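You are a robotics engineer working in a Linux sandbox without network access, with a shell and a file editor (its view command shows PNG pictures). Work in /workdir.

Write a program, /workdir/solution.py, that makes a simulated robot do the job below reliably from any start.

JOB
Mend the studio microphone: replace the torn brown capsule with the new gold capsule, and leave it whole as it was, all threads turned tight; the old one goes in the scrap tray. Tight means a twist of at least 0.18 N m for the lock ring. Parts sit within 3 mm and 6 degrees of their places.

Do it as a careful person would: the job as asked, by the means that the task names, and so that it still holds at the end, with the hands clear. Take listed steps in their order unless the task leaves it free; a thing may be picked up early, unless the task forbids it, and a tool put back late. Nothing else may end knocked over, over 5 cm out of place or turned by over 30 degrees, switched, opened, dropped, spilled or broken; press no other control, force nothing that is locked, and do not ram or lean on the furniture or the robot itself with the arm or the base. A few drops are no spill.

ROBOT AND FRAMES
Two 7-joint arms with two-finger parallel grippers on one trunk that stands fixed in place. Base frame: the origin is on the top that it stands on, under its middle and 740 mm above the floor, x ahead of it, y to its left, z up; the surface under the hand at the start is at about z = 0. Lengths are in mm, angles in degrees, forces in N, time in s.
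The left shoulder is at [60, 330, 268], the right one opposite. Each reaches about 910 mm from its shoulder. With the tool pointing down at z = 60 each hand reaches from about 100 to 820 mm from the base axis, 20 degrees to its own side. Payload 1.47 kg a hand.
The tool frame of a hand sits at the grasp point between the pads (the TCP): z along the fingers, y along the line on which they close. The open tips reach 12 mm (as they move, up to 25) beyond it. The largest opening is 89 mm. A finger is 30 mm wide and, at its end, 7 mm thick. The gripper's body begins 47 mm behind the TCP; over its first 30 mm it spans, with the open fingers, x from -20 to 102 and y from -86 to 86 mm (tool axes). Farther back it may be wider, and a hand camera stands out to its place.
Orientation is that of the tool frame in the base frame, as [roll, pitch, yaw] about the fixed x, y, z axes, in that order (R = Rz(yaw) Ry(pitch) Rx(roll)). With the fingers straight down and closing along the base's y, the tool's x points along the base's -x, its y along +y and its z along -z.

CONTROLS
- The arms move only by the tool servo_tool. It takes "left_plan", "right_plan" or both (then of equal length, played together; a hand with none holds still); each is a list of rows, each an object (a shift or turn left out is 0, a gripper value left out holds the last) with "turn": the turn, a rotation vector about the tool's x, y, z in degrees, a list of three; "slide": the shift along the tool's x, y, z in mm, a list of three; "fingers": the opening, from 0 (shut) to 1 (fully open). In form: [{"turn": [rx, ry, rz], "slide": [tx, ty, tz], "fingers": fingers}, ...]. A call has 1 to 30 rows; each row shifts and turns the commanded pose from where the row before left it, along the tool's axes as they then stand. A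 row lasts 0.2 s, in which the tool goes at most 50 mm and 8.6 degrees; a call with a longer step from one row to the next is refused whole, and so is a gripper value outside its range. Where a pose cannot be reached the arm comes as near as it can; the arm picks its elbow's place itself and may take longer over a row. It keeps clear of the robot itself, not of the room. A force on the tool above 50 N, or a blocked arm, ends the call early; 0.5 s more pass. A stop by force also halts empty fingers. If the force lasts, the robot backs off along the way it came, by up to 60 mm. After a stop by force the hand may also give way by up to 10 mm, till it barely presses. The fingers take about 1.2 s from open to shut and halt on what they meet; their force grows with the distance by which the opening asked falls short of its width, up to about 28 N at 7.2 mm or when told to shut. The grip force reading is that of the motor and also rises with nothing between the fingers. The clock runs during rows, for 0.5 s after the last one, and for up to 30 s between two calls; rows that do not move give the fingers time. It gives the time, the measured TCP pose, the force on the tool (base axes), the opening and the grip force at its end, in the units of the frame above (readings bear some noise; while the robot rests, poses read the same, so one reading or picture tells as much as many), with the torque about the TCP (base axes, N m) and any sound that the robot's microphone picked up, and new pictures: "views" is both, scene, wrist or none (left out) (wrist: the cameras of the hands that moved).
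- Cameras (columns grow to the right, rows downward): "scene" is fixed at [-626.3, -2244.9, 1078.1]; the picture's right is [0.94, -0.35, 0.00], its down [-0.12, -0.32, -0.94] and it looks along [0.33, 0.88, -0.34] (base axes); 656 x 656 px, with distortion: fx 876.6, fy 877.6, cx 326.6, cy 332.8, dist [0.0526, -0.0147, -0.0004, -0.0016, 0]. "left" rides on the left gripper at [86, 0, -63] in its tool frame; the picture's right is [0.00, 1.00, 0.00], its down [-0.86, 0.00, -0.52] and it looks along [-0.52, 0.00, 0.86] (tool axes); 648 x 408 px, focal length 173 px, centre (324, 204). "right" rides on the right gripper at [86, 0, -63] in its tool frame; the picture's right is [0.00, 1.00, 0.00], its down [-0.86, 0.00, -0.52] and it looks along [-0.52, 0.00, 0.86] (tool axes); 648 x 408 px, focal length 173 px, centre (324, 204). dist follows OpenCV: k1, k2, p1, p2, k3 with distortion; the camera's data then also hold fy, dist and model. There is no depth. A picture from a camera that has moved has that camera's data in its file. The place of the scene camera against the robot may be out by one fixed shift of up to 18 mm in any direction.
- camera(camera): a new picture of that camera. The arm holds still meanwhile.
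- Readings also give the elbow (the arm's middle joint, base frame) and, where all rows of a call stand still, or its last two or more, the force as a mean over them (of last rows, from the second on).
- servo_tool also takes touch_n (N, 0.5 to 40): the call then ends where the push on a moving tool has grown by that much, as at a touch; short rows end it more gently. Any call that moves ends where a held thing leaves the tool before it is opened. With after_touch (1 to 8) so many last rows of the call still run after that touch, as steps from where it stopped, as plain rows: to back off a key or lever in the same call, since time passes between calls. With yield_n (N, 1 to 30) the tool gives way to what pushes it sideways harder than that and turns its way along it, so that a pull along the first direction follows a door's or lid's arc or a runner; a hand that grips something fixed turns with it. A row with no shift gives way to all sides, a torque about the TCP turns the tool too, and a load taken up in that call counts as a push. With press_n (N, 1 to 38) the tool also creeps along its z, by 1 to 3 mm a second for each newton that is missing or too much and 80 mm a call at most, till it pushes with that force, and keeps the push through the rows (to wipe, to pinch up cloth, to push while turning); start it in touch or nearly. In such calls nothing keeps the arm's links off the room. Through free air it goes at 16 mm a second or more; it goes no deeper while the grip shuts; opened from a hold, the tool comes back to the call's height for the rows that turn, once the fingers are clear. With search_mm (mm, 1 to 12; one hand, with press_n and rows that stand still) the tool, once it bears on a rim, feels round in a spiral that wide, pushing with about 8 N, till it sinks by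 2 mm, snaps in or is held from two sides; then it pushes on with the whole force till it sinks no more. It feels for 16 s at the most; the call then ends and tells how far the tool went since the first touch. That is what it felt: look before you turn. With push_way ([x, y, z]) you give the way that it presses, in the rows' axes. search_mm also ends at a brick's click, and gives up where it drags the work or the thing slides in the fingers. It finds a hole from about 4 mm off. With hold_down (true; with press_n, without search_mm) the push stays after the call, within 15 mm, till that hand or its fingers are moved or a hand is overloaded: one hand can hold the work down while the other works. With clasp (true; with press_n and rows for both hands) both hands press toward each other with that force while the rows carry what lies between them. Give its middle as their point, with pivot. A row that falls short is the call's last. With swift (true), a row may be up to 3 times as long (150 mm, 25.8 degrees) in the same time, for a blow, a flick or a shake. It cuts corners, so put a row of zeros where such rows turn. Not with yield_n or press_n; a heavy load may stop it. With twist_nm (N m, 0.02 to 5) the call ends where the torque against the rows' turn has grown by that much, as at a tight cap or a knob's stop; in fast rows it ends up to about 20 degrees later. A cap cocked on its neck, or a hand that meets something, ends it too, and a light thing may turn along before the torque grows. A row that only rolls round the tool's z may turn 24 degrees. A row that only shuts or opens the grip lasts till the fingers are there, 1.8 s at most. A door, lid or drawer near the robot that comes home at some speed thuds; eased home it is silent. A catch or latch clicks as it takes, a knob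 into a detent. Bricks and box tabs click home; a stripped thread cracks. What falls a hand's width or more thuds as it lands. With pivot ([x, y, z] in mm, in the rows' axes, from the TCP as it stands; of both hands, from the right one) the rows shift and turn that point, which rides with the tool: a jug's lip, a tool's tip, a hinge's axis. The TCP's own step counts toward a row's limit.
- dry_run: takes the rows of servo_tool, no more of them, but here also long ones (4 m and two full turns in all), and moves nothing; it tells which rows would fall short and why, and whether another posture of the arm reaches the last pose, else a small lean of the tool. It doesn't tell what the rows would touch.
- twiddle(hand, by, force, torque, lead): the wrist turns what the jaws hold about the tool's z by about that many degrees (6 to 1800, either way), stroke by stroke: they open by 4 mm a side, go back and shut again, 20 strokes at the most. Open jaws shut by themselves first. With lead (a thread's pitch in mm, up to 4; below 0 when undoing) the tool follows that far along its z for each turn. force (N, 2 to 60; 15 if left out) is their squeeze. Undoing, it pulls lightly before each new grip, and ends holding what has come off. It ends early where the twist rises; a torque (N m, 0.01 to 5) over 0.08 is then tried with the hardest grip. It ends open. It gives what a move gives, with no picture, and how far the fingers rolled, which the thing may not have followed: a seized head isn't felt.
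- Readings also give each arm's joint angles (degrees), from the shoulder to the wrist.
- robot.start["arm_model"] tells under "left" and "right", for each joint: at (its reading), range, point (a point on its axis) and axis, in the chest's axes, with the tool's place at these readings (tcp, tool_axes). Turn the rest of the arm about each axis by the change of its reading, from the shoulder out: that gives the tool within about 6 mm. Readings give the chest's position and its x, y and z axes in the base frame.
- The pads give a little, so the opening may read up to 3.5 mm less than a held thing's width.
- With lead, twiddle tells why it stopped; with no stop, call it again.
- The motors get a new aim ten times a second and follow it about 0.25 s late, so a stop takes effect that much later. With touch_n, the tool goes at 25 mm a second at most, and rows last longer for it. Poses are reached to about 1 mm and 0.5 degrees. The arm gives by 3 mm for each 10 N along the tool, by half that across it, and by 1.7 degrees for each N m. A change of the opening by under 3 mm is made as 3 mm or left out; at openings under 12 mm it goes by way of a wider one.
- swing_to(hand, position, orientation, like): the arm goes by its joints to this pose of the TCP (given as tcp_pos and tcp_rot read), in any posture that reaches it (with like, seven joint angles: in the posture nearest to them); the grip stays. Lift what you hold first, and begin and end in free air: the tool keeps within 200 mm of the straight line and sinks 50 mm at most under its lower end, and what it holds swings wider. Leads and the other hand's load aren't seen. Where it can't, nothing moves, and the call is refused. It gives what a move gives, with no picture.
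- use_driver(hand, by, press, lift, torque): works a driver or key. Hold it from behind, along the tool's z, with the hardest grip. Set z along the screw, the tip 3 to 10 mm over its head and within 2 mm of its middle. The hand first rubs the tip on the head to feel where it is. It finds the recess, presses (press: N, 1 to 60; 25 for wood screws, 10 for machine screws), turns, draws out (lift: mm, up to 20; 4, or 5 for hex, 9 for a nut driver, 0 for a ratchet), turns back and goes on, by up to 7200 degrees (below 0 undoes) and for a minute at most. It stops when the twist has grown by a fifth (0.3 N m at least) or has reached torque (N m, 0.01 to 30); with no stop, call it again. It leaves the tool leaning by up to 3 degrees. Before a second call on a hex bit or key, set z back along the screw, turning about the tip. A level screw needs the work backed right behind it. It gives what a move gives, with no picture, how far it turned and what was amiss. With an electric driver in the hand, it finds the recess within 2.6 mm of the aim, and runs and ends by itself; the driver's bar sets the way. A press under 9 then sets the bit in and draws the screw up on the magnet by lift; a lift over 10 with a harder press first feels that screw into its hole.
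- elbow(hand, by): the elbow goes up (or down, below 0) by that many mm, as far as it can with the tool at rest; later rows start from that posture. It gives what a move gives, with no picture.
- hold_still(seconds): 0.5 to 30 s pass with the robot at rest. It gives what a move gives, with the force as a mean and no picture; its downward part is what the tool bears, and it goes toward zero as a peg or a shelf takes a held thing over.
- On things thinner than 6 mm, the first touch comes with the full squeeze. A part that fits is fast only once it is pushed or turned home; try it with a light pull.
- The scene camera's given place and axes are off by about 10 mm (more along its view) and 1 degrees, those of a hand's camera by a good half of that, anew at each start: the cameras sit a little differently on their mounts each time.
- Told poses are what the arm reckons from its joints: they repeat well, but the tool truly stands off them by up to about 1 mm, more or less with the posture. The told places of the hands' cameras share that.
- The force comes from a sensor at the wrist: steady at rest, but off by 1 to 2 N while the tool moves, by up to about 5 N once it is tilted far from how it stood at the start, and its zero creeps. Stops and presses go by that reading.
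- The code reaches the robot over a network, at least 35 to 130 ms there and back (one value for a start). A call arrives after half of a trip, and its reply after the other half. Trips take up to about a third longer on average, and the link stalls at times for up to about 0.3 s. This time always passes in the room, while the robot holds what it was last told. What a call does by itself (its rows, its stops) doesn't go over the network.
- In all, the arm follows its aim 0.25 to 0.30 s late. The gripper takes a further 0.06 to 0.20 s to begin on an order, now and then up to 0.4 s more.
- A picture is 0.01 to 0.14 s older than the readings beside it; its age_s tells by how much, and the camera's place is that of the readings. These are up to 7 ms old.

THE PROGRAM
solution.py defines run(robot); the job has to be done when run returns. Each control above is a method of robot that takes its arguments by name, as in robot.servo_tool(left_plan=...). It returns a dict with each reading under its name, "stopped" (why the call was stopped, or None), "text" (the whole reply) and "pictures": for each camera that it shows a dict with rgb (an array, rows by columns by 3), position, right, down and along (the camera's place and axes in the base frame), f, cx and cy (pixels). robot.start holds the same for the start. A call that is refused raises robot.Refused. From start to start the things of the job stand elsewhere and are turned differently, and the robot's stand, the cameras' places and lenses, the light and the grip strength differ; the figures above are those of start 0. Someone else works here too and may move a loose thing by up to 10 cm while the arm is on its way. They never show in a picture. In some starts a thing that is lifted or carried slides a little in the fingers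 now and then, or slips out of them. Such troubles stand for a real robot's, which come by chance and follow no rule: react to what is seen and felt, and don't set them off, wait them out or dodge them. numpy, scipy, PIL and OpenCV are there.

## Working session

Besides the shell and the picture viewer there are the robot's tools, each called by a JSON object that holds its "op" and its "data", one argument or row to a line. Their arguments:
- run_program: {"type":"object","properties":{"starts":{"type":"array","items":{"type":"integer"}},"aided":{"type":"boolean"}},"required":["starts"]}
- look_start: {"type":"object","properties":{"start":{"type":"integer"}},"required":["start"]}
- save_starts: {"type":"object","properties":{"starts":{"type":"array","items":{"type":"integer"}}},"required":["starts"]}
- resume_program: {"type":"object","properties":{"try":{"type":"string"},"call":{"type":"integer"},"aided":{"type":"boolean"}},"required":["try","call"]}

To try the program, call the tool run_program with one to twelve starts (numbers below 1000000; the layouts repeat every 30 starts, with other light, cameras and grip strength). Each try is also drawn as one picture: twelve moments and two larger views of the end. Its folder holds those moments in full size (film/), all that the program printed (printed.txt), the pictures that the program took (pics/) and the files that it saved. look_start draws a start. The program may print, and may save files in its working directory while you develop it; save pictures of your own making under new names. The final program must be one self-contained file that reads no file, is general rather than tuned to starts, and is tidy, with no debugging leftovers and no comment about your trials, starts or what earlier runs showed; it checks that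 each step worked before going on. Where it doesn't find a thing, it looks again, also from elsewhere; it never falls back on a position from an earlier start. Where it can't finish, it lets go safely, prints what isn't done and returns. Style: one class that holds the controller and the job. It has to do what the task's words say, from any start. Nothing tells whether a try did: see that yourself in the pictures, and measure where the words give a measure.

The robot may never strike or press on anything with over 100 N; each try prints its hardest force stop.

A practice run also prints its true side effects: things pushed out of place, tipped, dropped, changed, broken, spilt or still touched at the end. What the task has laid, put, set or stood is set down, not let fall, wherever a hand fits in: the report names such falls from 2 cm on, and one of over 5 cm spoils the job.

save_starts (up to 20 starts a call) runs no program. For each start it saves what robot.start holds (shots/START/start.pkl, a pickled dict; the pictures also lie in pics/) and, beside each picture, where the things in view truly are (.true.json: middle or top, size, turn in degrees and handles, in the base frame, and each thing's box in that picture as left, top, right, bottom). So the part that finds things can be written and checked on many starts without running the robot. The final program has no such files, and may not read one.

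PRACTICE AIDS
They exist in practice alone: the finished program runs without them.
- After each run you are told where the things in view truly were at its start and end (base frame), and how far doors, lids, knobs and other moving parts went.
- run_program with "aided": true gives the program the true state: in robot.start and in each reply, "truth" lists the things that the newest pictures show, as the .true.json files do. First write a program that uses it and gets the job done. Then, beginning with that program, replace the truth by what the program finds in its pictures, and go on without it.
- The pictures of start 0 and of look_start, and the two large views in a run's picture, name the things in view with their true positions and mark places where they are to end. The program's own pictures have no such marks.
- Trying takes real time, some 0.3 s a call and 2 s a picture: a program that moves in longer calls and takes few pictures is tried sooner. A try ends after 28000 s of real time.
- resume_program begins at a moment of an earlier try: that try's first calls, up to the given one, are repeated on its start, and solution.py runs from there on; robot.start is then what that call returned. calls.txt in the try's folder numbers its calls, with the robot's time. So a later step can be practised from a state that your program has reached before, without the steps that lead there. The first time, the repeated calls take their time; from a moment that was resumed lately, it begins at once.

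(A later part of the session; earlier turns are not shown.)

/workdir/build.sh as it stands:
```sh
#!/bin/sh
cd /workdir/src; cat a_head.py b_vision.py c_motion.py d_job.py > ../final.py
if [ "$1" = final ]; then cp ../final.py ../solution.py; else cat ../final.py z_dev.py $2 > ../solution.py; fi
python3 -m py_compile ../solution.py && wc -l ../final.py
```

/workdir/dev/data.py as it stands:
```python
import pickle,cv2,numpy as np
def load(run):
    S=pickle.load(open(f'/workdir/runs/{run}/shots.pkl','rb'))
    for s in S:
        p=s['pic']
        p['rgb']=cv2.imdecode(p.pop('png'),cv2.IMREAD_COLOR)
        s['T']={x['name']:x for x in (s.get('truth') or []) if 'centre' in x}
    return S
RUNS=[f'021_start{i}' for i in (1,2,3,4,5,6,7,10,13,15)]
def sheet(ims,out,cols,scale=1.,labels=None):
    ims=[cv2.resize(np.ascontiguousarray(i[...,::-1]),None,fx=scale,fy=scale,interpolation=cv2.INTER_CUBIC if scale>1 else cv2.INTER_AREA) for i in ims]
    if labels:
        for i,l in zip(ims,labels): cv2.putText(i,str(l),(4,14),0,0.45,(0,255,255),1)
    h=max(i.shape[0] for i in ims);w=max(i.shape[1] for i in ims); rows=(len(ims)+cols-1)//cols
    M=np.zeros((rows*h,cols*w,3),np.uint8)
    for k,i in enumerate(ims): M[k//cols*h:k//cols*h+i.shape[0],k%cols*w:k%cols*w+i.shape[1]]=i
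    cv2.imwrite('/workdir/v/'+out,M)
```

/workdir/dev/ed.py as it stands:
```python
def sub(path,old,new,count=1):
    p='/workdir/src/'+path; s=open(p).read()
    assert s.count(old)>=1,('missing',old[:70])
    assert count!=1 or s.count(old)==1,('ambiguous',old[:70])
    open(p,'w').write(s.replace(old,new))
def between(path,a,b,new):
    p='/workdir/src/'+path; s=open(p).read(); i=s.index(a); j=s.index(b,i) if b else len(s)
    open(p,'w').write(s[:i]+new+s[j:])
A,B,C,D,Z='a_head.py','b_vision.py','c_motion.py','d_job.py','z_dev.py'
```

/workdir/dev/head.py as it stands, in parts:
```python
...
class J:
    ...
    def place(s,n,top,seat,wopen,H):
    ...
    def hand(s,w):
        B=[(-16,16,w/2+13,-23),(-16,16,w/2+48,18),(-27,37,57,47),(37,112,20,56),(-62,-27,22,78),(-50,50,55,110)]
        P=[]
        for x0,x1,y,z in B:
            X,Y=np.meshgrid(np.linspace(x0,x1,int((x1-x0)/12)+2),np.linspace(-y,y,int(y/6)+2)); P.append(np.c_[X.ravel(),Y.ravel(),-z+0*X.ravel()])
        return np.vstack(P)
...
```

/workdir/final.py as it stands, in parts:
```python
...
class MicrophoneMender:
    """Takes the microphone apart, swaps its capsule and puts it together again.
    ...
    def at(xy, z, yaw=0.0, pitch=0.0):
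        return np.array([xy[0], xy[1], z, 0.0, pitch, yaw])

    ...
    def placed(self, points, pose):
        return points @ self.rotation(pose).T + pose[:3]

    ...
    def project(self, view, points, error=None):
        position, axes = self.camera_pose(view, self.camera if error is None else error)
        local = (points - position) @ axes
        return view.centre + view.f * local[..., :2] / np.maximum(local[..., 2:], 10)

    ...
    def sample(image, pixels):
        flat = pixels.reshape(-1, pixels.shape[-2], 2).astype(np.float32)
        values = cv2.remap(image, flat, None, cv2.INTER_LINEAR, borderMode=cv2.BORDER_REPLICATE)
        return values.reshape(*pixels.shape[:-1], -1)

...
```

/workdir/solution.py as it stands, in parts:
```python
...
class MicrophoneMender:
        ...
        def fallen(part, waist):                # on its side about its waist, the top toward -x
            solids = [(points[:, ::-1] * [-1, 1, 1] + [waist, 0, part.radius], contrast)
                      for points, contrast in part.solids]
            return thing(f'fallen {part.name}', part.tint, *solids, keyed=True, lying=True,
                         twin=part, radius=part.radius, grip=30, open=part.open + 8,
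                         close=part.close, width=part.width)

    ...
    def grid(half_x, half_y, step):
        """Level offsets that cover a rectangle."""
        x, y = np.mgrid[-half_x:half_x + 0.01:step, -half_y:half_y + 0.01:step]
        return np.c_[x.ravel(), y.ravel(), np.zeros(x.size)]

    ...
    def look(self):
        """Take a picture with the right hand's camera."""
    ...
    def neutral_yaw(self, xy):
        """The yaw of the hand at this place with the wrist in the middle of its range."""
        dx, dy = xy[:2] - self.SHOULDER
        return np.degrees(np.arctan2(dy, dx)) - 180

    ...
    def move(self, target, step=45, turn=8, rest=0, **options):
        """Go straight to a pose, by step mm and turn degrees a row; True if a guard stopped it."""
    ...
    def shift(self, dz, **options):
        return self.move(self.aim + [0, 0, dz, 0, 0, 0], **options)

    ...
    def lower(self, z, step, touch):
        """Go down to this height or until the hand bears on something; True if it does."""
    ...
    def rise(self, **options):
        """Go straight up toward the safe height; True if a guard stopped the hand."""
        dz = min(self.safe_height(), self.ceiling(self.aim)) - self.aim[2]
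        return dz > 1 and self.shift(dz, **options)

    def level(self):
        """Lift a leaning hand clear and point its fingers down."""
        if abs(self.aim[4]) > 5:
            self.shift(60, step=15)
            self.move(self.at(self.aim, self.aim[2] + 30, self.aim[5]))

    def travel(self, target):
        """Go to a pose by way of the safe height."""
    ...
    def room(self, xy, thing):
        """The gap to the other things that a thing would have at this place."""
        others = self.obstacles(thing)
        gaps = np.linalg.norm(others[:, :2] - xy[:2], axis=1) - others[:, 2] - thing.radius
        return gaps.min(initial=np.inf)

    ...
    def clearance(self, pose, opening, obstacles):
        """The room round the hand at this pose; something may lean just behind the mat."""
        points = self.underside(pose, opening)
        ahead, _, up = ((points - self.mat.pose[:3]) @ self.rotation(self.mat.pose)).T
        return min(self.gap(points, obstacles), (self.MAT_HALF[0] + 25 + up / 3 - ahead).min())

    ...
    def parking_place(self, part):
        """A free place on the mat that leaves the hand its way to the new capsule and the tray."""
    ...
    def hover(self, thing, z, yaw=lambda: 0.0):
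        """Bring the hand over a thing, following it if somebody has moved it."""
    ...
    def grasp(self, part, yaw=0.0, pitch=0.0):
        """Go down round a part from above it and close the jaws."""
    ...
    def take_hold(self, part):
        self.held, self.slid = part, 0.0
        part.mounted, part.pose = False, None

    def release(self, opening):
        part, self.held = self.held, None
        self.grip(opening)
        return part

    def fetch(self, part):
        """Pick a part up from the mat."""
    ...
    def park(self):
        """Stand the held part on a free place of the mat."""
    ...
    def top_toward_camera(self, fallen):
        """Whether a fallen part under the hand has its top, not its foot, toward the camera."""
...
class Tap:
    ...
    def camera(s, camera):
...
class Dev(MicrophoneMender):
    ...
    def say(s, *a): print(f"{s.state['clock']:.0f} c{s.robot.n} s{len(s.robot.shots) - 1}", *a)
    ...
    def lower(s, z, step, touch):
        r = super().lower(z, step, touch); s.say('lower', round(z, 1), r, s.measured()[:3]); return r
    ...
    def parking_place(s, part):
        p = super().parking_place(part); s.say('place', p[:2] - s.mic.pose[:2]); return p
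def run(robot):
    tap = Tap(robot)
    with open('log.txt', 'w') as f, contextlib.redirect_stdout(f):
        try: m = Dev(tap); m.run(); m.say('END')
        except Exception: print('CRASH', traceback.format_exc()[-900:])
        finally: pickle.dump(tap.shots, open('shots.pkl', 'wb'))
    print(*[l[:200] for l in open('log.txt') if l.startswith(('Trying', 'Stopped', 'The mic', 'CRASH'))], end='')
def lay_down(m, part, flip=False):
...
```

{"op": "run_program", "data": {
  "starts": [101,202,303,404,505,606,707,808]
}}

```text
start 101: the program ran to its end; ended at 370 s after 250 calls; force stops 0; side effects: none; picture: runs/043_start101/film.png
truly, at the start (base frame, mm): windscreen middle [305.0, 80.0, 199.0], turned -90.0 degrees; new gold capsule middle [325.0, 210.0, 44.0], turned -90.0 degrees; lock ring middle [305.0, 80.0, 151.0], turned -90.0 degrees; mic scrap top [380.0, -110.0, 16.0], turned -90.0 degrees; studio microphone middle [305.0, 80.0, 90.0], turned -90.0 degrees; scrap tray middle [380.0, -110.0, 23.0], turned -90.0 degrees; microphone board middle [305.0, 80.0, 16.0], turned -90.0 degrees; microphone leaflet middle [561.0, 284.0, 133.0], turned -90.0 degrees
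truly, at the end (base frame, mm): inner screen middle [203.0, -105.0, 30.0], turned -90.0 degrees; head basket middle [203.0, 19.0, 45.0], turned -90.0 degrees; windscreen middle [204.0, 159.0, 49.0], turned -91.0 degrees; new gold capsule middle [325.0, 210.0, 44.0], turned -90.0 degrees; lock ring middle [203.0, 19.0, 20.0], turned -179.0 degrees; torn brown capsule middle [305.0, 80.0, 181.0], turned -90.0 degrees; mic scrap top [380.0, -110.0, 16.0], turned -90.0 degrees; scrap tray middle [380.0, -110.0, 23.0], turned -90.0 degrees; studio microphone middle [305.0, 80.0, 90.0], turned -90.0 degrees; microphone board middle [305.0, 80.0, 16.0], turned -90.0 degrees; orange t-shirt middle [306.0, -385.0, 36.0], its own corners (two of the hem, then the upper outer ends) [[310.0, -464.0, 5.0], [302.0, -392.0, 5.0], [404.0, -336.0, 5.0], [229.0, -440.0, 5.0]], the middle of its top edge [328.0, -301.0, 9.0], 20% lying open; shirt basket middle [315.0, -388.0, 45.0], turned 0.0 degrees
12

start 202: the program ran to its end; ended at 364 s after 250 calls; force stops 0; side effects: none; picture: runs/043_start202/film.png
truly, at the start (base frame, mm): windscreen middle [305.0, 80.0, 199.0], turned -90.0 degrees; new gold capsule middle [325.0, 210.0, 44.0], turned -90.0 degrees; lock ring middle [305.0, 80.0, 151.0], turned -90.0 degrees; mic scrap top [380.0, -110.0, 16.0], turned -90.0 degrees; studio microphone middle [305.0, 80.0, 90.0], turned -90.0 degrees; scrap tray middle [380.0, -110.0, 23.0], turned -90.0 degrees; microphone leaflet middle [577.0, 300.0, 133.0], turned -86.0 degrees; microphone board middle [305.0, 80.0, 16.0], turned -90.0 degrees
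truly, at the end (base frame, mm): inner screen middle [205.0, -137.0, 30.0], turned -91.0 degrees; head basket middle [204.0, 139.0, 45.0], turned -89.0 degrees; windscreen middle [205.0, 1.0, 49.0], turned -88.0 degrees; new gold capsule middle [325.0, 210.0, 44.0], turned -90.0 degrees; lock ring middle [204.0, 139.0, 20.0], turned -179.0 degrees; mic scrap top [380.0, -110.0, 16.0], turned -90.0 degrees; scrap tray middle [380.0, -110.0, 23.0], turned -90.0 degrees; studio microphone middle [305.0, 80.0, 90.0], turned -90.0 degrees; microphone board middle [305.0, 80.0, 16.0], turned -90.0 degrees; orange t-shirt middle [306.0, -385.0, 36.0], its own corners (two of the hem, then the upper outer ends) [[310.0, -464.0, 5.0], [302.0, -392.0, 5.0], [404.0, -336.0, 5.0], [229.0, -440.0, 5.0]], the middle of its top edge [329.0, -301.0, 9.0], 20% lying open; shirt basket middle [315.0, -388.0, 45.0], turned 0.0 degrees
12

start 303: the program ran to its end; ended at 393 s after 263 calls; force stops 0; side effects: none; picture: runs/043_start303/film.png
truly, at the start (base frame, mm): windscreen middle [305.0, 80.0, 199.0], turned -90.0 degrees; new gold capsule middle [325.0, 210.0, 44.0], turned -90.0 degrees; lock ring middle [305.0, 80.0, 151.0], turned -90.0 degrees; mic scrap top [380.0, -110.0, 16.0], turned -90.0 degrees; scrap tray middle [380.0, -110.0, 23.0], turned -90.0 degrees; studio microphone middle [305.0, 80.0, 90.0], turned -90.0 degrees; microphone board middle [305.0, 80.0, 16.0], turned -90.0 degrees
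truly, at the end (base frame, mm): inner screen middle [205.0, -101.0, 30.0], turned -90.0 degrees; head basket middle [205.0, 19.0, 45.0], turned -90.0 degrees; windscreen middle [205.0, 160.0, 49.0], turned -89.0 degrees; new gold capsule middle [325.0, 210.0, 44.0], turned -90.0 degrees; lock ring middle [204.0, 19.0, 20.0], turned -180.0 degrees; mic scrap top [380.0, -110.0, 16.0], turned -90.0 degrees; scrap tray middle [380.0, -110.0, 23.0], turned -90.0 degrees; studio microphone middle [305.0, 80.0, 90.0], turned -90.0 degrees; microphone board middle [305.0, 80.0, 16.0], turned -90.0 degrees; orange t-shirt middle [306.0, -385.0, 36.0], its own corners (two of the hem, then the upper outer ends) [[310.0, -464.0, 5.0], [302.0, -392.0, 5.0], [404.0, -336.0, 5.0], [229.0, -440.0, 5.0]], the middle of its top edge [329.0, -301.0, 9.0], 20% lying open; shirt basket middle [315.0, -388.0, 45.0], turned 0.0 degrees
12

start 404: the program ran to its end; ended at 374 s after 256 calls; force stops 0; side effects: none; picture: runs/043_start404/film.png
truly, at the start (base frame, mm): head basket middle [305.0, 80.0, 185.0], turned -90.0 degrees; windscreen middle [305.0, 80.0, 199.0], turned -90.0 degrees; new gold capsule middle [325.0, 210.0, 44.0], turned -90.0 degrees; lock ring middle [305.0, 80.0, 151.0], turned -90.0 degrees; mic scrap top [380.0, -110.0, 16.0], turned -90.0 degrees; studio microphone middle [305.0, 80.0, 90.0], turned -90.0 degrees; scrap tray middle [380.0, -110.0, 23.0], turned -90.0 degrees; microphone board middle [305.0, 80.0, 16.0], turned -90.0 degrees; microphone leaflet middle [585.0, 267.0, 133.0], turned -92.0 degrees
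truly, at the end (base frame, mm): inner screen middle [266.0, -99.0, 30.0], turned -90.0 degrees; head basket middle [205.0, 141.0, 45.0], turned -89.0 degrees; windscreen middle [205.0, 1.0, 49.0], turned -90.0 degrees; new gold capsule middle [325.0, 210.0, 44.0], turned -90.0 degrees; lock ring middle [205.0, 140.0, 20.0], turned -179.0 degrees; torn brown capsule middle [305.0, 80.0, 181.0], turned -90.0 degrees; mic scrap top [380.0, -110.0, 16.0], turned -90.0 degrees; scrap tray middle [380.0, -110.0, 23.0], turned -90.0 degrees; studio microphone middle [305.0, 80.0, 90.0], turned -90.0 degrees; microphone board middle [305.0, 80.0, 16.0], turned -90.0 degrees; orange t-shirt middle [306.0, -385.0, 36.0], its own corners (two of the hem, then the upper outer ends) [[310.0, -464.0, 5.0], [302.0, -392.0, 5.0], [404.0, -336.0, 5.0], [229.0, -440.0, 5.0]], the middle of its top edge [329.0, -301.0, 9.0], 20% lying open; shirt basket middle [315.0, -388.0, 45.0], turned 0.0 degrees
12

start 505: the program ran to its end; ended at 385 s after 259 calls; force stops 0; side effects: none; picture: runs/043_start505/film.png
truly, at the start (base frame, mm): windscreen middle [305.0, 30.0, 199.0], turned -90.0 degrees; new gold capsule middle [325.0, 160.0, 44.0], turned -90.0 degrees; lock ring middle [305.0, 30.0, 151.0], turned -90.0 degrees; mic scrap top [380.0, -160.0, 16.0], turned -90.0 degrees; microphone leaflet middle [581.0, 244.0, 133.0], turned -87.0 degrees; scrap tray middle [380.0, -160.0, 23.0], turned -90.0 degrees; studio microphone middle [305.0, 30.0, 90.0], turned -90.0 degrees; microphone board middle [305.0, 30.0, 16.0], turned -90.0 degrees
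truly, at the end (base frame, mm): inner screen middle [265.0, -135.0, 30.0], turned -90.0 degrees; head basket middle [204.0, -30.0, 45.0], turned -89.0 degrees; windscreen middle [204.0, 110.0, 49.0], turned -89.0 degrees; new gold capsule middle [325.0, 160.0, 44.0], turned -90.0 degrees; lock ring middle [204.0, -31.0, 20.0], turned -180.0 degrees; torn brown capsule middle [305.0, 30.0, 181.0], turned -90.0 degrees; mic scrap top [380.0, -160.0, 16.0], turned -90.0 degrees; scrap tray middle [380.0, -160.0, 23.0], turned -90.0 degrees; studio microphone middle [305.0, 30.0, 90.0], turned -90.0 degrees; microphone board middle [305.0, 30.0, 16.0], turned -90.0 degrees; orange t-shirt middle [306.0, -435.0, 36.0], its own corners (two of the hem, then the upper outer ends) [[310.0, -514.0, 5.0], [302.0, -442.0, 5.0], [404.0, -386.0, 5.0], [229.0, -490.0, 5.0]], the middle of its top edge [328.0, -351.0, 9.0], 20% lying open; shirt basket middle [315.0, -438.0, 45.0], turned 0.0 degrees
12

start 606: the program ran to its end; ended at 369 s after 256 calls; force stops 0; side effects: none; picture: runs/043_start606/film.png
truly, at the start (base frame, mm): head basket middle [305.0, 80.0, 185.0], turned -90.0 degrees; windscreen middle [305.0, 80.0, 199.0], turned -90.0 degrees; new gold capsule middle [325.0, 210.0, 44.0], turned -90.0 degrees; lock ring middle [305.0, 80.0, 151.0], turned -90.0 degrees; mic scrap top [380.0, -110.0, 16.0], turned -90.0 degrees; microphone leaflet middle [575.0, 262.0, 133.0], turned -91.0 degrees; studio microphone middle [305.0, 80.0, 90.0], turned -90.0 degrees; scrap tray middle [380.0, -110.0, 23.0], turned -90.0 degrees; microphone board middle [305.0, 80.0, 16.0], turned -90.0 degrees
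truly, at the end (base frame, mm): inner screen middle [266.0, -85.0, 30.0], turned -90.0 degrees; head basket middle [205.0, 139.0, 45.0], turned -90.0 degrees; windscreen middle [205.0, 1.0, 49.0], turned -88.0 degrees; new gold capsule middle [325.0, 210.0, 44.0], turned -90.0 degrees; lock ring middle [205.0, 139.0, 20.0], turned -180.0 degrees; torn brown capsule middle [305.0, 80.0, 181.0], turned -90.0 degrees; mic scrap top [380.0, -110.0, 16.0], turned -90.0 degrees; scrap tray middle [380.0, -110.0, 23.0], turned -90.0 degrees; studio microphone middle [305.0, 80.0, 90.0], turned -90.0 degrees; microphone board middle [305.0, 80.0, 16.0], turned -90.0 degrees; orange t-shirt middle [306.0, -385.0, 36.0], its own corners (two of the hem, then the upper outer ends) [[310.0, -464.0, 5.0], [302.0, -392.0, 5.0], [404.0, -336.0, 5.0], [229.0, -440.0, 5.0]], the middle of its top edge [329.0, -301.0, 9.0], 20% lying open; shirt basket middle [315.0, -388.0, 45.0], turned 0.0 degrees
12

start 707: the program ran to its end; ended at 382 s after 257 calls; force stops 0; side effects: none; picture: runs/043_start707/film.png
truly, at the start (base frame, mm): windscreen middle [305.0, 80.0, 199.0], turned -90.0 degrees; new gold capsule middle [325.0, 210.0, 44.0], turned -90.0 degrees; lock ring middle [305.0, 80.0, 151.0], turned -90.0 degrees; mic scrap top [380.0, -110.0, 16.0], turned -90.0 degrees; scrap tray middle [380.0, -110.0, 23.0], turned -90.0 degrees; studio microphone middle [305.0, 80.0, 90.0], turned -90.0 degrees; microphone leaflet middle [567.0, 238.0, 133.0], turned -93.0 degrees; microphone board middle [305.0, 80.0, 16.0], turned -90.0 degrees
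truly, at the end (base frame, mm): inner screen middle [207.0, -85.0, 30.0], turned -90.0 degrees; head basket middle [205.0, 21.0, 45.0], turned -90.0 degrees; windscreen middle [205.0, 160.0, 49.0], turned -89.0 degrees; new gold capsule middle [325.0, 210.0, 44.0], turned -90.0 degrees; lock ring middle [204.0, 20.0, 20.0], turned -180.0 degrees; torn brown capsule middle [305.0, 80.0, 181.0], turned -90.0 degrees; mic scrap top [380.0, -110.0, 16.0], turned -90.0 degrees; scrap tray middle [380.0, -110.0, 23.0], turned -90.0 degrees; studio microphone middle [305.0, 80.0, 90.0], turned -90.0 degrees; microphone board middle [305.0, 80.0, 16.0], turned -90.0 degrees; orange t-shirt middle [306.0, -385.0, 36.0], its own corners (two of the hem, then the upper outer ends) [[310.0, -464.0, 5.0], [302.0, -392.0, 5.0], [404.0, -336.0, 5.0], [229.0, -440.0, 5.0]], the middle of its top edge [329.0, -301.0, 9.0], 20% lying open; shirt basket middle [315.0, -388.0, 45.0], turned 0.0 degrees
12

start 808: the program ran to its end; ended at 386 s after 258 calls; force stops 0; side effects: none; picture: runs/043_start808/film.png
truly, at the start (base frame, mm): head basket middle [305.0, 80.0, 185.0], turned -90.0 degrees; windscreen middle [305.0, 80.0, 199.0], turned -90.0 degrees; new gold capsule middle [325.0, 210.0, 44.0], turned -90.0 degrees; lock ring middle [305.0, 80.0, 151.0], turned -90.0 degrees; mic scrap top [380.0, -110.0, 16.0], turned -90.0 degrees; microphone leaflet middle [571.0, 227.0, 133.0], turned -90.0 degrees; scrap tray middle [380.0, -110.0, 23.0], turned -90.0 degrees; studio microphone middle [305.0, 80.0, 90.0], turned -90.0 degrees; microphone board middle [305.0, 80.0, 16.0], turned -90.0 degrees
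truly, at the end (base frame, mm): inner screen middle [206.0, -112.0, 30.0], turned -90.0 degrees; head basket middle [205.0, 21.0, 45.0], turned -89.0 degrees; windscreen middle [205.0, 161.0, 49.0], turned -89.0 degrees; new gold capsule middle [325.0, 210.0, 44.0], turned -90.0 degrees; lock ring middle [205.0, 20.0, 20.0], turned -179.0 degrees; torn brown capsule middle [305.0, 80.0, 181.0], turned -90.0 degrees; mic scrap top [380.0, -110.0, 16.0], turned -90.0 degrees; scrap tray middle [380.0, -110.0, 23.0], turned -90.0 degrees; studio microphone middle [305.0, 80.0, 90.0], turned -90.0 degrees; microphone board middle [305.0, 80.0, 16.0], turned -90.0 degrees; orange t-shirt middle [306.0, -385.0, 36.0], its own corners (two of the hem, then the upper outer ends) [[310.0, -464.0, 5.0], [302.0, -392.0, 5.0], [404.0, -336.0, 5.0], [229.0, -440.0, 5.0]], the middle of its top edge [328.0, -301.0, 9.0], 20% lying open; shirt basket middle [315.0, -388.0, 45.0], turned 0.0 degrees
12
```

```bash
cd /workdir && cat > dev/t13.py <<'EOF'
import sys,glob,pickle; sys.path.insert(0,'/workdir')
from final import *
np.set_printoptions(precision=2,suppress=True,linewidth=200)
rows=[];R={}
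for f in sorted(glob.glob('/workdir/runs/043*/ends.pkl')):
    out,cam,mount,lens=pickle.load(open(f,'rb')); m=MicrophoneMender.__new__(MicrophoneMender); m.camera,m.mount,m.lens=cam,mount,lens
    row=[]
    for label,kind,v,pose in out:
        log=np.log(cv2.GaussianBlur(v.rgb.astype(np.float32),(0,0),0.8)+12)
        def pts(h,step):
            face=np.mgrid[:1,-h:h+.1:step,-h:h+.1:step].T[:,:,0]+[-27.5,0,18.2]
            return m.placed(face-[0,0,30],v.hand) if pose is None else m.placed(face,m.at(pose,12,v.hand[5]))
        row.append(m.sample(v.rgb,m.project(v,pts(22,.35)))[::-1])
        p=m.sample(log,m.project(v,pts(10,1)))
        d1=[np.abs(np.diff(p,axis=a)).mean() for a in (0,1)]
        d2=[np.abs(np.diff(p,2,axis=a)).mean() for a in (0,1)]
        g=m.sample(log,m.project(v,pts(10,1))).mean(-1); e=[np.abs(np.diff(g,axis=a)).mean() for a in (0,1)]
        R.setdefault((kind,label),[]).append([d1[0],d1[0]/d1[1],d2[0],d2[0]/d2[1],e[0]/e[1]])
    rows.append(np.hstack(row))
cv2.imwrite('/workdir/v/s.png',np.vstack(rows)[...,::-1])
for k in sorted(R,key=str): a=np.array(R[k]); print(k,*[f'{a[:,i].min():.3f}..{a[:,i].max():.3f}' for i in range(a.shape[1])],sep='  ')
EOF
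python3 dev/t13.py
```

```text
('hover', 'foot')  0.022..0.041  0.568..1.016  0.006..0.019  0.173..0.439  0.572..1.044
('hover', 'top')  0.017..0.027  0.529..0.749  0.010..0.018  0.318..0.420  0.529..0.751
('low', 'foot')  0.034..0.054  0.465..0.870  0.010..0.025  0.103..0.251  0.447..0.885
('low', 'top')  0.039..0.061  0.757..0.881  0.038..0.075  0.634..0.751  0.756..0.880
(-180, 'foot')  0.040..0.051  0.504..0.752  0.010..0.025  0.097..0.207  0.486..0.750
(-180, 'top')  0.043..0.071  0.763..0.898  0.041..0.087  0.640..0.746  0.760..0.892
(-260, 'foot')  0.034..0.045  0.421..0.732  0.011..0.028  0.103..0.241  0.393..0.722
(-260, 'top')  0.040..0.068  0.759..0.879  0.038..0.084  0.639..0.750  0.757..0.872
(-90, 'foot')  0.027..0.031  0.321..0.431  0.008..0.017  0.080..0.145  0.312..0.421
(-90, 'top')  0.039..0.067  0.759..0.866  0.038..0.082  0.622..0.745  0.760..0.862
(0, 'foot')  0.034..0.044  0.408..0.627  0.012..0.030  0.120..0.309  0.392..0.608
(0, 'top')  0.044..0.068  0.753..0.898  0.043..0.084  0.632..0.745  0.751..0.895
```

View /workdir/v/s.png

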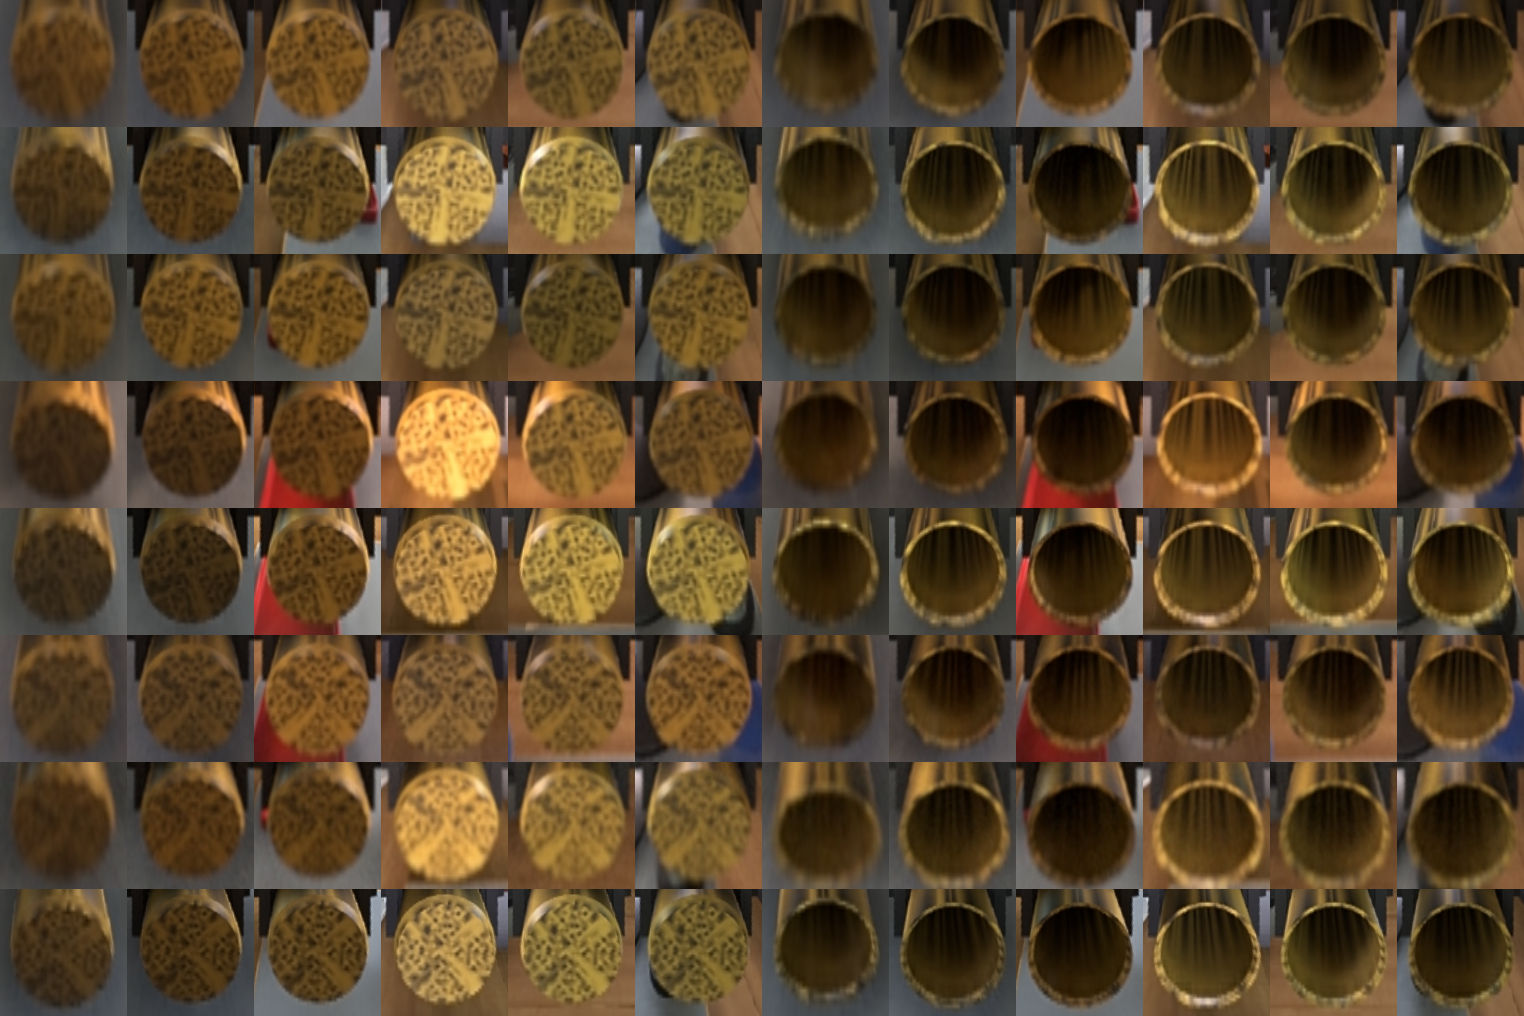

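```bash
cd /workdir/dev && cat > e19.py <<'EOF'
from ed import *
between(D, "    def top_toward_camera(", "        self.take_hold(fallen)", '''    def speckled_end(self):
        """Whether the fallen screen in the jaws shows its speckled top, not its streaked inside."""
        view = self.look()
        centre = [-self.screen.height / 2, 0, self.screen.radius - self.held.grip]
        face = np.mgrid[:1, -8:9, -8:9].T[:, :, 0] + centre
        patch = self.sample(view.log, self.project(view, self.placed(face, view.hand)))
        along, across = (np.abs(np.diff(patch, 2, axis=axis)).mean() for axis in (0, 1))
        print('grain', along / across)
        return along > 0.47 * across

    def stand_up(self, fallen):
        """Lay a fallen part on a free place, take it again with the hand leaning, and tip it up."""
        self.fetch(fallen)
        top_ahead = fallen is self.screen.twin and not self.speckled_end()
        self.park()
        self.hover(fallen, self.MAT_Z + fallen.height + self.TIPS + 5)
        if fallen is not self.screen.twin:      # the others show their top by their outline
            top_ahead = np.cos(np.radians(fallen.pose[5])) < 0
        first, last = self.TILTS[::-1] if top_ahead else self.TILTS
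        self.grasp(fallen, pitch=first)
''')
EOF
python3 e19.py; cd ..; sed -i 's/p=m.sample(log,m.project(v,pts(10,1)))$/p=m.sample(log,m.project(v,pts(8,1)))/' dev/t13.py; python3 dev/t13.py | cut -d' ' -f1,2,4,10
cat > dev/x2.py <<'EOF'
def lay_down(m, part, flip, yaw, xy=None):
    first, last = m.TILTS if flip else m.TILTS[::-1]
    m.fetch(part); place = m.parking_place(part.twin); z = 12 + part.grip
    m.travel(m.at(place, z + 25)); m.lower(z - 2, 2, 3); m.release(part.open); part.pose = place.copy()
    m.shift(70); m.grasp(part, pitch=first); m.take_hold(part); m.shift(50, step=5)
    m.move(m.at(m.aim, m.aim[2], pitch=last)); m.lower(12 + 29, 2, 3); m.release(part.open + 8); m.level()
    fa = part.twin; fa.pose = place.copy(); m.fetch(fa)
    obstacles = m.obstacles(fa)
    cells = [c for c in m.placed(m.grid(95, 215, 10), m.mat.pose) if 260 < np.linalg.norm(c[:2] - m.SHOULDER) < 640 and np.linalg.norm(c[:2] - m.LEFT_SHOULDER) > 230
             and m.clearance(m.at(c, 42, yaw), fa.open, obstacles) > 8 and m.room(c, fa) > 25 and abs(yaw - m.neutral_yaw(c)) < 160]
    c = cells[m.rng.integers(len(cells))]
    m.travel(m.at(c, 70, yaw)); m.lower(40, 2, 3); m.release(fa.open); m.rise()
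    part.pose = m.at(c[:2] + m.rng.uniform(-25, 25, 2), 12); m.say('LAID', part.name, c, 'yaw', yaw, 'flip', flip)
class Exp(Dev):
    def put_on(s, part):
        if not hasattr(s, 'rng'):
            s.rng = np.random.default_rng(int(abs(s.camera.sum() * 1e4)))
            lay_down(s, s.shell[WHICH(s.rng)], s.rng.random() < .5, s.rng.uniform(-200, 20))
        super().put_on(part)
Dev = Exp
EOF
echo "WHICH = lambda rng: 2" > dev/w.py; ./build.sh x "../dev/x2.py ../dev/w.py"; sed -i "s/'The mic', 'CRASH'/'The mic', 'CRASH', 'grain'/" solution.py
```

```text
('hover', 'foot') 0.023..0.046 0.177..0.276
('hover', 'top') 0.016..0.026 0.321..0.413
('low', 'foot') 0.036..0.061 0.095..0.241
('low', 'top') 0.039..0.062 0.607..0.754
(-180, 'foot') 0.042..0.057 0.082..0.192
(-180, 'top') 0.043..0.072 0.608..0.746
(-260, 'foot') 0.035..0.047 0.082..0.199
(-260, 'top') 0.039..0.069 0.600..0.749
(-90, 'foot') 0.026..0.034 0.069..0.125
(-90, 'top') 0.039..0.068 0.565..0.748
(0, 'foot') 0.036..0.045 0.095..0.267
(0, 'top') 0.045..0.069 0.591..0.742
1120 ../final.py
```

{"op": "run_program", "data": {
  "starts": [1111,1212,1313,1414,1515,1616,1717,1818]
}}

```text
start 1111: the program ran to its end; ended at 781 s after 527 calls; force stops 0; side effects: none; picture: runs/044_start1111/film.png
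truly, at the start (base frame, mm): windscreen middle [305.0, 80.0, 199.0], turned -90.0 degrees; new gold capsule middle [325.0, 210.0, 44.0], turned -90.0 degrees; lock ring middle [305.0, 80.0, 151.0], turned -90.0 degrees; mic scrap top [380.0, -110.0, 16.0], turned -90.0 degrees; studio microphone middle [305.0, 80.0, 90.0], turned -90.0 degrees; scrap tray middle [380.0, -110.0, 23.0], turned -90.0 degrees; microphone board middle [305.0, 80.0, 16.0], turned -90.0 degrees
truly, at the end (base frame, mm): windscreen middle [304.0, 80.0, 199.0], turned -86.0 degrees; new gold capsule middle [305.0, 80.0, 181.0], turned -90.0 degrees; lock ring middle [305.0, 80.0, 151.0], turned 172.0 degrees; torn brown capsule middle [385.0, -113.0, 20.0], turned -71.0 degrees; mic scrap top [380.0, -110.0, 16.0], turned -90.0 degrees; studio microphone middle [305.0, 80.0, 90.0], turned -91.0 degrees; microphone board middle [305.0, 80.0, 16.0], turned -90.0 degrees; scrap tray middle [380.0, -110.0, 23.0], turned -90.0 degrees; microphone leaflet middle [583.0, 242.0, 133.0], turned -92.0 degrees
Trying again: the fallen inner screen is seen, not the inner screen
 grain 0.092979476
 The microphone is mended.

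start 1212: the program ran to its end; ended at 761 s after 521 calls; force stops 0; side effects: none; picture: runs/044_start1212/film.png
truly, at the start (base frame, mm): windscreen middle [305.0, 80.0, 199.0], turned -90.0 degrees; new gold capsule middle [325.0, 210.0, 44.0], turned -90.0 degrees; lock ring middle [305.0, 80.0, 151.0], turned -90.0 degrees; mic scrap top [380.0, -110.0, 16.0], turned -90.0 degrees; studio microphone middle [305.0, 80.0, 90.0], turned -90.0 degrees; scrap tray middle [380.0, -110.0, 23.0], turned -90.0 degrees; microphone leaflet middle [571.0, 285.0, 133.0], turned -91.0 degrees; microphone board middle [305.0, 80.0, 16.0], turned -90.0 degrees
truly, at the end (base frame, mm): windscreen middle [305.0, 80.0, 199.0], turned -87.0 degrees; new gold capsule middle [305.0, 80.0, 181.0], turned -89.0 degrees; lock ring middle [305.0, 80.0, 151.0], turned 171.0 degrees; torn brown capsule middle [386.0, -111.0, 20.0], turned -88.0 degrees; mic scrap top [380.0, -110.0, 16.0], turned -90.0 degrees; studio microphone middle [305.0, 80.0, 90.0], turned -90.0 degrees; microphone board middle [305.0, 80.0, 16.0], turned -90.0 degrees; scrap tray middle [380.0, -110.0, 23.0], turned -90.0 degrees; microphone leaflet middle [571.0, 285.0, 133.0], turned -91.0 degrees
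Trying again: the fallen inner screen is seen, not the inner screen
 grain 0.5815568
 The microphone is mended.

start 1313: the program ran to its end; ended at 755 s after 525 calls; force stops 0; side effects: none; picture: runs/044_start1313/film.png
truly, at the start (base frame, mm): windscreen middle [305.0, 80.0, 199.0], turned -90.0 degrees; new gold capsule middle [325.0, 210.0, 44.0], turned -90.0 degrees; lock ring middle [305.0, 80.0, 151.0], turned -90.0 degrees; mic scrap top [380.0, -110.0, 16.0], turned -90.0 degrees; microphone leaflet middle [567.0, 207.0, 133.0], turned -89.0 degrees; studio microphone middle [305.0, 80.0, 90.0], turned -90.0 degrees; scrap tray middle [380.0, -110.0, 23.0], turned -90.0 degrees; microphone board middle [305.0, 80.0, 16.0], turned -90.0 degrees
truly, at the end (base frame, mm): windscreen middle [305.0, 80.0, 199.0], turned -92.0 degrees; new gold capsule middle [305.0, 81.0, 181.0], turned -90.0 degrees; lock ring middle [305.0, 81.0, 151.0], turned 173.0 degrees; torn brown capsule middle [380.0, -117.0, 20.0], turned -70.0 degrees; mic scrap top [380.0, -110.0, 16.0], turned -90.0 degrees; studio microphone middle [305.0, 81.0, 90.0], turned -90.0 degrees; microphone board middle [305.0, 80.0, 16.0], turned -90.0 degrees; scrap tray middle [380.0, -110.0, 23.0], turned -90.0 degrees; microphone leaflet middle [567.0, 207.0, 133.0], turned -89.0 degrees
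Trying again: the fallen inner screen is seen, not the inner screen
 grain 0.7163731
 The microphone is mended.

start 1414: the program ran to its end; ended at 761 s after 515 calls; force stops 0; side effects: none; picture: runs/044_start1414/film.png
truly, at the start (base frame, mm): head basket middle [305.0, 80.0, 185.0], turned -90.0 degrees; windscreen middle [305.0, 80.0, 199.0], turned -90.0 degrees; new gold capsule middle [325.0, 210.0, 44.0], turned -90.0 degrees; lock ring middle [305.0, 80.0, 151.0], turned -90.0 degrees; mic scrap top [380.0, -110.0, 16.0], turned -90.0 degrees; studio microphone middle [305.0, 80.0, 90.0], turned -90.0 degrees; scrap tray middle [380.0, -110.0, 23.0], turned -90.0 degrees; microphone leaflet middle [564.0, 263.0, 133.0], turned -90.0 degrees; microphone board middle [305.0, 80.0, 16.0], turned -90.0 degrees
truly, at the end (base frame, mm): head basket middle [305.0, 80.0, 185.0], turned -92.0 degrees; windscreen middle [305.0, 80.0, 199.0], turned -88.0 degrees; new gold capsule middle [305.0, 80.0, 181.0], turned -90.0 degrees; lock ring middle [305.0, 80.0, 151.0], turned 171.0 degrees; torn brown capsule middle [381.0, -111.0, 20.0], turned -94.0 degrees; mic scrap top [380.0, -110.0, 16.0], turned -90.0 degrees; studio microphone middle [305.0, 80.0, 90.0], turned -91.0 degrees; microphone board middle [305.0, 80.0, 16.0], turned -90.0 degrees; scrap tray middle [380.0, -110.0, 23.0], turned -90.0 degrees; microphone leaflet middle [564.0, 263.0, 133.0], turned -90.0 degrees
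Trying again: the fallen inner screen is seen, not the inner screen
 grain 0.51377606
 The microphone is mended.

start 1515: the program ran to its end; ended at 729 s after 563 calls; force stops 0; side effects: none; picture: runs/044_start1515/film.png
truly, at the start (base frame, mm): head basket middle [305.0, -20.0, 185.0], turned -90.0 degrees; windscreen middle [305.0, -20.0, 199.0], turned -90.0 degrees; new gold capsule middle [325.0, 110.0, 44.0], turned -90.0 degrees; lock ring middle [305.0, -20.0, 151.0], turned -90.0 degrees; mic scrap top [380.0, -210.0, 16.0], turned -90.0 degrees; studio microphone middle [305.0, -20.0, 90.0], turned -90.0 degrees; microphone leaflet middle [589.0, 160.0, 133.0], turned -90.0 degrees; scrap tray middle [380.0, -210.0, 23.0], turned -90.0 degrees
truly, at the end (base frame, mm): inner screen middle [243.0, 199.0, 30.0], turned -88.0 degrees; head basket middle [204.0, -80.0, 45.0], turned -89.0 degrees; windscreen middle [205.0, 59.0, 49.0], turned -91.0 degrees; new gold capsule middle [304.0, -20.0, 181.0], turned -90.0 degrees; lock ring middle [203.0, -80.0, 20.0], turned -179.0 degrees; torn brown capsule middle [387.0, -208.0, 20.0], turned -77.0 degrees; mic scrap top [380.0, -210.0, 16.0], turned -90.0 degrees; studio microphone middle [304.0, -20.0, 90.0], turned -91.0 degrees; microphone board middle [305.0, -20.0, 16.0], turned -90.0 degrees; microphone leaflet middle [589.0, 160.0, 133.0], turned -90.0 degrees
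Trying again: the fallen inner screen is seen, not the inner screen
 grain 0.6918069
 Trying again: a pose is out of reach
 grain 0.7435088
 Trying again: a pose is out of reach
 grain 0.7115219
 Trying again: a pose is out of reach
 grain 0.7279884
 Trying again: a pose is out of reach
 grain 0.69449586
 Trying again: a pose is out of reach
 grain 0.73839754
 Trying again: a pose is out of reach
 grain 0.7184394
 Stopped: a pose is out of reach. Not done: put the inner screen back; put the head basket back; put the windscreen back.

start 1616: the program ran to its end; ended at 749 s after 500 calls; force stops 0; side effects: none; picture: runs/044_start1616/film.png
truly, at the start (base frame, mm): windscreen middle [305.0, 80.0, 199.0], turned -90.0 degrees; new gold capsule middle [325.0, 210.0, 44.0], turned -90.0 degrees; lock ring middle [305.0, 80.0, 151.0], turned -90.0 degrees; mic scrap top [380.0, -110.0, 16.0], turned -90.0 degrees; scrap tray middle [380.0, -110.0, 23.0], turned -90.0 degrees; studio microphone middle [305.0, 80.0, 90.0], turned -90.0 degrees; microphone board middle [305.0, 80.0, 16.0], turned -90.0 degrees
truly, at the end (base frame, mm): windscreen middle [305.0, 79.0, 199.0], turned -91.0 degrees; new gold capsule middle [305.0, 80.0, 181.0], turned -89.0 degrees; lock ring middle [305.0, 80.0, 151.0], turned -168.0 degrees; torn brown capsule middle [383.0, -111.0, 20.0], turned -83.0 degrees; mic scrap top [380.0, -110.0, 16.0], turned -90.0 degrees; studio microphone middle [305.0, 80.0, 90.0], turned -90.0 degrees; microphone board middle [305.0, 80.0, 16.0], turned -90.0 degrees; scrap tray middle [380.0, -110.0, 23.0], turned -90.0 degrees; microphone leaflet middle [576.0, 282.0, 133.0], turned -94.0 degrees
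Trying again: the fallen inner screen is seen, not the inner screen
 grain 0.6731836
 The microphone is mended.

start 1717: the program ran to its end; ended at 735 s after 516 calls; force stops 0; side effects: none; picture: runs/044_start1717/film.png
truly, at the start (base frame, mm): windscreen middle [305.0, 80.0, 199.0], turned -90.0 degrees; new gold capsule middle [325.0, 210.0, 44.0], turned -90.0 degrees; lock ring middle [305.0, 80.0, 151.0], turned -90.0 degrees; mic scrap top [380.0, -110.0, 16.0], turned -90.0 degrees; microphone leaflet middle [573.0, 226.0, 133.0], turned -88.0 degrees; studio microphone middle [305.0, 80.0, 90.0], turned -90.0 degrees; scrap tray middle [380.0, -110.0, 23.0], turned -90.0 degrees
truly, at the end (base frame, mm): windscreen middle [304.0, 80.0, 199.0], turned -91.0 degrees; new gold capsule middle [305.0, 80.0, 181.0], turned -90.0 degrees; lock ring middle [305.0, 80.0, 151.0], turned 173.0 degrees; torn brown capsule middle [380.0, -111.0, 20.0], turned -85.0 degrees; mic scrap top [380.0, -110.0, 16.0], turned -90.0 degrees; studio microphone middle [305.0, 80.0, 90.0], turned -90.0 degrees; microphone board middle [305.0, 80.0, 16.0], turned -90.0 degrees; scrap tray middle [380.0, -110.0, 23.0], turned -90.0 degrees; microphone leaflet middle [573.0, 226.0, 133.0], turned -88.0 degrees
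Trying again: the fallen inner screen is seen, not the inner screen
 grain 0.52574515
 The microphone is mended.

start 1818: the program ran to its end; ended at 935 s after 737 calls; force stops 0; side effects: none; picture: runs/044_start1818/film.png
truly, at the start (base frame, mm): windscreen middle [305.0, 80.0, 199.0], turned -90.0 degrees; new gold capsule middle [325.0, 210.0, 44.0], turned -90.0 degrees; lock ring middle [305.0, 80.0, 151.0], turned -90.0 degrees; mic scrap top [380.0, -110.0, 16.0], turned -90.0 degrees; studio microphone middle [305.0, 80.0, 90.0], turned -90.0 degrees; scrap tray middle [380.0, -110.0, 23.0], turned -90.0 degrees; microphone board middle [305.0, 80.0, 16.0], turned -90.0 degrees; microphone leaflet middle [592.0, 278.0, 133.0], turned -90.0 degrees
truly, at the end (base frame, mm): inner screen middle [404.0, 160.0, 40.0], turned 45.0 degrees; head basket middle [204.0, 140.0, 45.0], turned -90.0 degrees; windscreen middle [204.0, -1.0, 49.0], turned -91.0 degrees; new gold capsule middle [306.0, 81.0, 181.0], turned -91.0 degrees; lock ring middle [203.0, 140.0, 20.0], turned -180.0 degrees; torn brown capsule middle [387.0, -113.0, 20.0], turned -86.0 degrees; mic scrap top [380.0, -110.0, 16.0], turned -90.0 degrees; studio microphone middle [306.0, 81.0, 90.0], turned -89.0 degrees; microphone board middle [305.0, 80.0, 16.0], turned -90.0 degrees; microphone leaflet middle [592.0, 278.0, 133.0], turned -90.0 degrees; scrap tray middle [380.0, -110.0, 23.0], turned -90.0 degrees
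Trying again: the fallen inner screen is seen, not the inner screen
 grain 1.5895418
 Trying again: the inner screen does not go on
 Trying again: the inner screen does not go on
 Trying again: the inner screen does not go on
 Trying again: the inner screen does not go on
 Trying again: the inner screen does not go on
 Trying again: the inner screen does not go on
 Stopped: the inner screen does not go on. Not done: put the inner screen back; put the head basket back; put the windscreen back.
```

```bash
cd /workdir && for s in 1818 1515 1414; do echo == $s; sed -n '/LAID/,$p' runs/044_start$s/log.txt | head -22; done; for d in runs/044*; do grep -h "LAID\|grain" $d/log.txt | head -2 | tr '\n' ' '; echo; done; python3 - <<'EOF'
import sys,glob; sys.path.insert(0,'/workdir/dev')
from data import *
I=[]
for d in sorted(glob.glob('/workdir/runs/044*')):
    S=load(d.split('/')[-1]); s=[s for s in S if 'speckled' in s['tag']][0]; I.append(s['pic']['rgb'][150:400,220:430])
sheet(I,'s.png',4,1.6,[str(i) for i in range(8)])
EOF
```

```text
== 1818
442 c320 s34 LAID inner screen [249.7 195.   12. ] yaw -143.77223635666985 flip False
443 c321 s34 yaw inner screen 45 clear 20
448 c325 s35 spot inner screen near [247.9 191.5   0. ] q0.63 
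448 c325 s35 spot fallen inner screen near [252.2 192.6  37.2] q0.94 
Trying again: the fallen inner screen is seen, not the inner screen
455 c329 s35 yaw fallen inner screen 45 clear 15
457 c332 s36 spot fallen inner screen near [251.6 192.5  37.5] q0.87 
457 c332 s36 yaw fallen inner screen 45 clear 14
458 c334 s37 spot fallen inner screen near [251.9 192.6  36.9] q0.92 
465 c340 s37 lower 42.0 False [252.3 191.8  41.8]
467 c342 s37 grip 0 35.5 Mz 0.00 undone 1080 [251.7 193.   42.   44.9]
grain 1.5895418
470 c345 s38 place [ -40.2 -180. ]
482 c352 s38 lower 40.0 True [265.1 -99.6  42.1]
485 c355 s39 spot fallen inner screen near [265.4 -99.5  -0.1] q0.99 
486 c357 s40 spot fallen inner screen near [265.4 -99.2  -0.5] q0.98 
492 c362 s40 lower 42.0 False [264.9 -99.1  42.4]
497 c367 s40 grip 0 35.5 Mz -0.01 undone 1080 [264.7 -99.3  42.2  -0.2]
511 c374 s40 lower 42.0 True [264.9 -99.5  47. ]
516 c378 s41 spot inner screen near [262.8 -99.1   0. ] q0.98 
518 c380 s41 yaw inner screen 0 clear 19
519 c382 s42 spot inner screen near [262.7 -99.4   0. ] q0.97 
== 1515
435 c311 s34 LAID inner screen [309.8 194.7  12. ] yaw -37.196296817767234 flip False
436 c312 s34 yaw inner screen -45 clear 20
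438 c315 s35 spot inner screen near None 
438 c315 s35 spot inner screen wide [303.  204.6   0. ] q0.55 
438 c315 s35 spot fallen inner screen near [312.4 197.9 140.9] q0.99 
Trying again: the fallen inner screen is seen, not the inner screen
446 c319 s35 yaw fallen inner screen -30 clear 24
448 c322 s36 spot fallen inner screen near [312.  198.  141.6] q0.96 
448 c322 s36 yaw fallen inner screen -30 clear 24
449 c324 s37 spot fallen inner screen near [312.1 197.9 141.4] q0.94 
454 c328 s37 lower 42.0 False [312.1 198.2  41. ]
459 c333 s37 grip 0 35.6 Mz 0.00 undone 1080 [312.6 197.6  41.6 -30.3]
grain 0.6918069
462 c336 s38 place [-60.5 219.8]
474 c343 s38 lower 40.0 True [245.5 199.7  40.7]
476 c346 s39 spot fallen inner screen near [247.  200.7  -1.1] q0.98 
477 c348 s40 spot fallen inner screen near [246.7 200.8  -1.1] q0.99 
Trying again: a pose is out of reach
493 c358 s40 yaw fallen inner screen 0 clear 37
494 c360 s41 spot fallen inner screen near [246.8 200.8  -1. ] q0.98 
494 c360 s41 yaw fallen inner screen 0 clear 37
495 c362 s42 spot fallen inner screen near [247.  200.7  -1. ] q0.99 
== 1414
457 c308 s33 LAID inner screen [249.8 -84.9  12. ] yaw -119.39587349329317 flip False
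458 c309 s33 yaw inner screen 0 clear 26
462 c313 s34 spot inner screen near [237.3 -87.4   0. ] q0.46 
462 c313 s34 spot fallen inner screen near [246.4 -81.8  60.9] q0.96 
Trying again: the fallen inner screen is seen, not the inner screen
470 c317 s34 yaw fallen inner screen -105 clear 26
474 c321 s35 spot fallen inner screen near [245.5 -82.1  60.6] q0.95 
474 c321 s35 yaw fallen inner screen -105 clear 26
475 c323 s36 spot fallen inner screen near [245.3 -82.7  60.8] q0.95 
480 c327 s36 lower 42.0 False [245.6 -82.6  41.4]
484 c330 s36 grip 0 35.2 Mz 0.00 undone 1080 [ 245.5  -82.6   41.3 -105.2]
grain 0.51377606
487 c333 s37 place [-100.  -180.2]
500 c341 s37 lower 40.0 True [205.7 -99.9  41.4]
502 c344 s38 spot fallen inner screen near [206.3 -99.6  -0.9] q0.95 
504 c346 s39 spot fallen inner screen near [206.4 -99.9  -0.9] q0.97 
512 c352 s39 lower 42.0 False [206.3 -99.8  42.6]
515 c355 s39 grip 0 35.5 Mz -0.01 undone 1080 [ 206.2 -100.    42.3   -0.2]
530 c362 s39 lower 42.0 True [ 206.1 -100.8   45.9]
535 c366 s40 spot inner screen near [200.8 -99.8   0. ] q0.96 
538 c368 s40 yaw inner screen 0 clear 22
539 c370 s41 spot inner screen near [201.  -99.9   0. ] q0.98 
462 c309 s33 LAID inner screen [239.7 -84.6  12. ] yaw -149.60648678149025 flip True grain 0.092979476 
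460 c317 s34 LAID inner screen [ 238.8 -115.    12. ] yaw -193.40150946282142 flip True grain 0.5815568 
447 c319 s33 LAID inner screen [390.2 145.   12. ] yaw -101.80870201560234 flip False grain 0.7163731 
457 c308 s33 LAID inner screen [249.8 -84.9  12. ] yaw -119.39587349329317 flip False grain 0.51377606 
435 c311 s34 LAID inner screen [309.8 194.7  12. ] yaw -37.196296817767234 flip False grain 0.6918069 
443 c295 s33 LAID inner screen [290.4 265.5  12. ] yaw -94.32344639747055 flip False grain 0.6731836 
436 c306 s33 LAID inner screen [249.4 -64.4  12. ] yaw -0.646065054500923 flip True grain 0.52574515 
442 c320 s34 LAID inner screen [249.7 195.   12. ] yaw -143.77223635666985 flip False grain 1.5895418 
```

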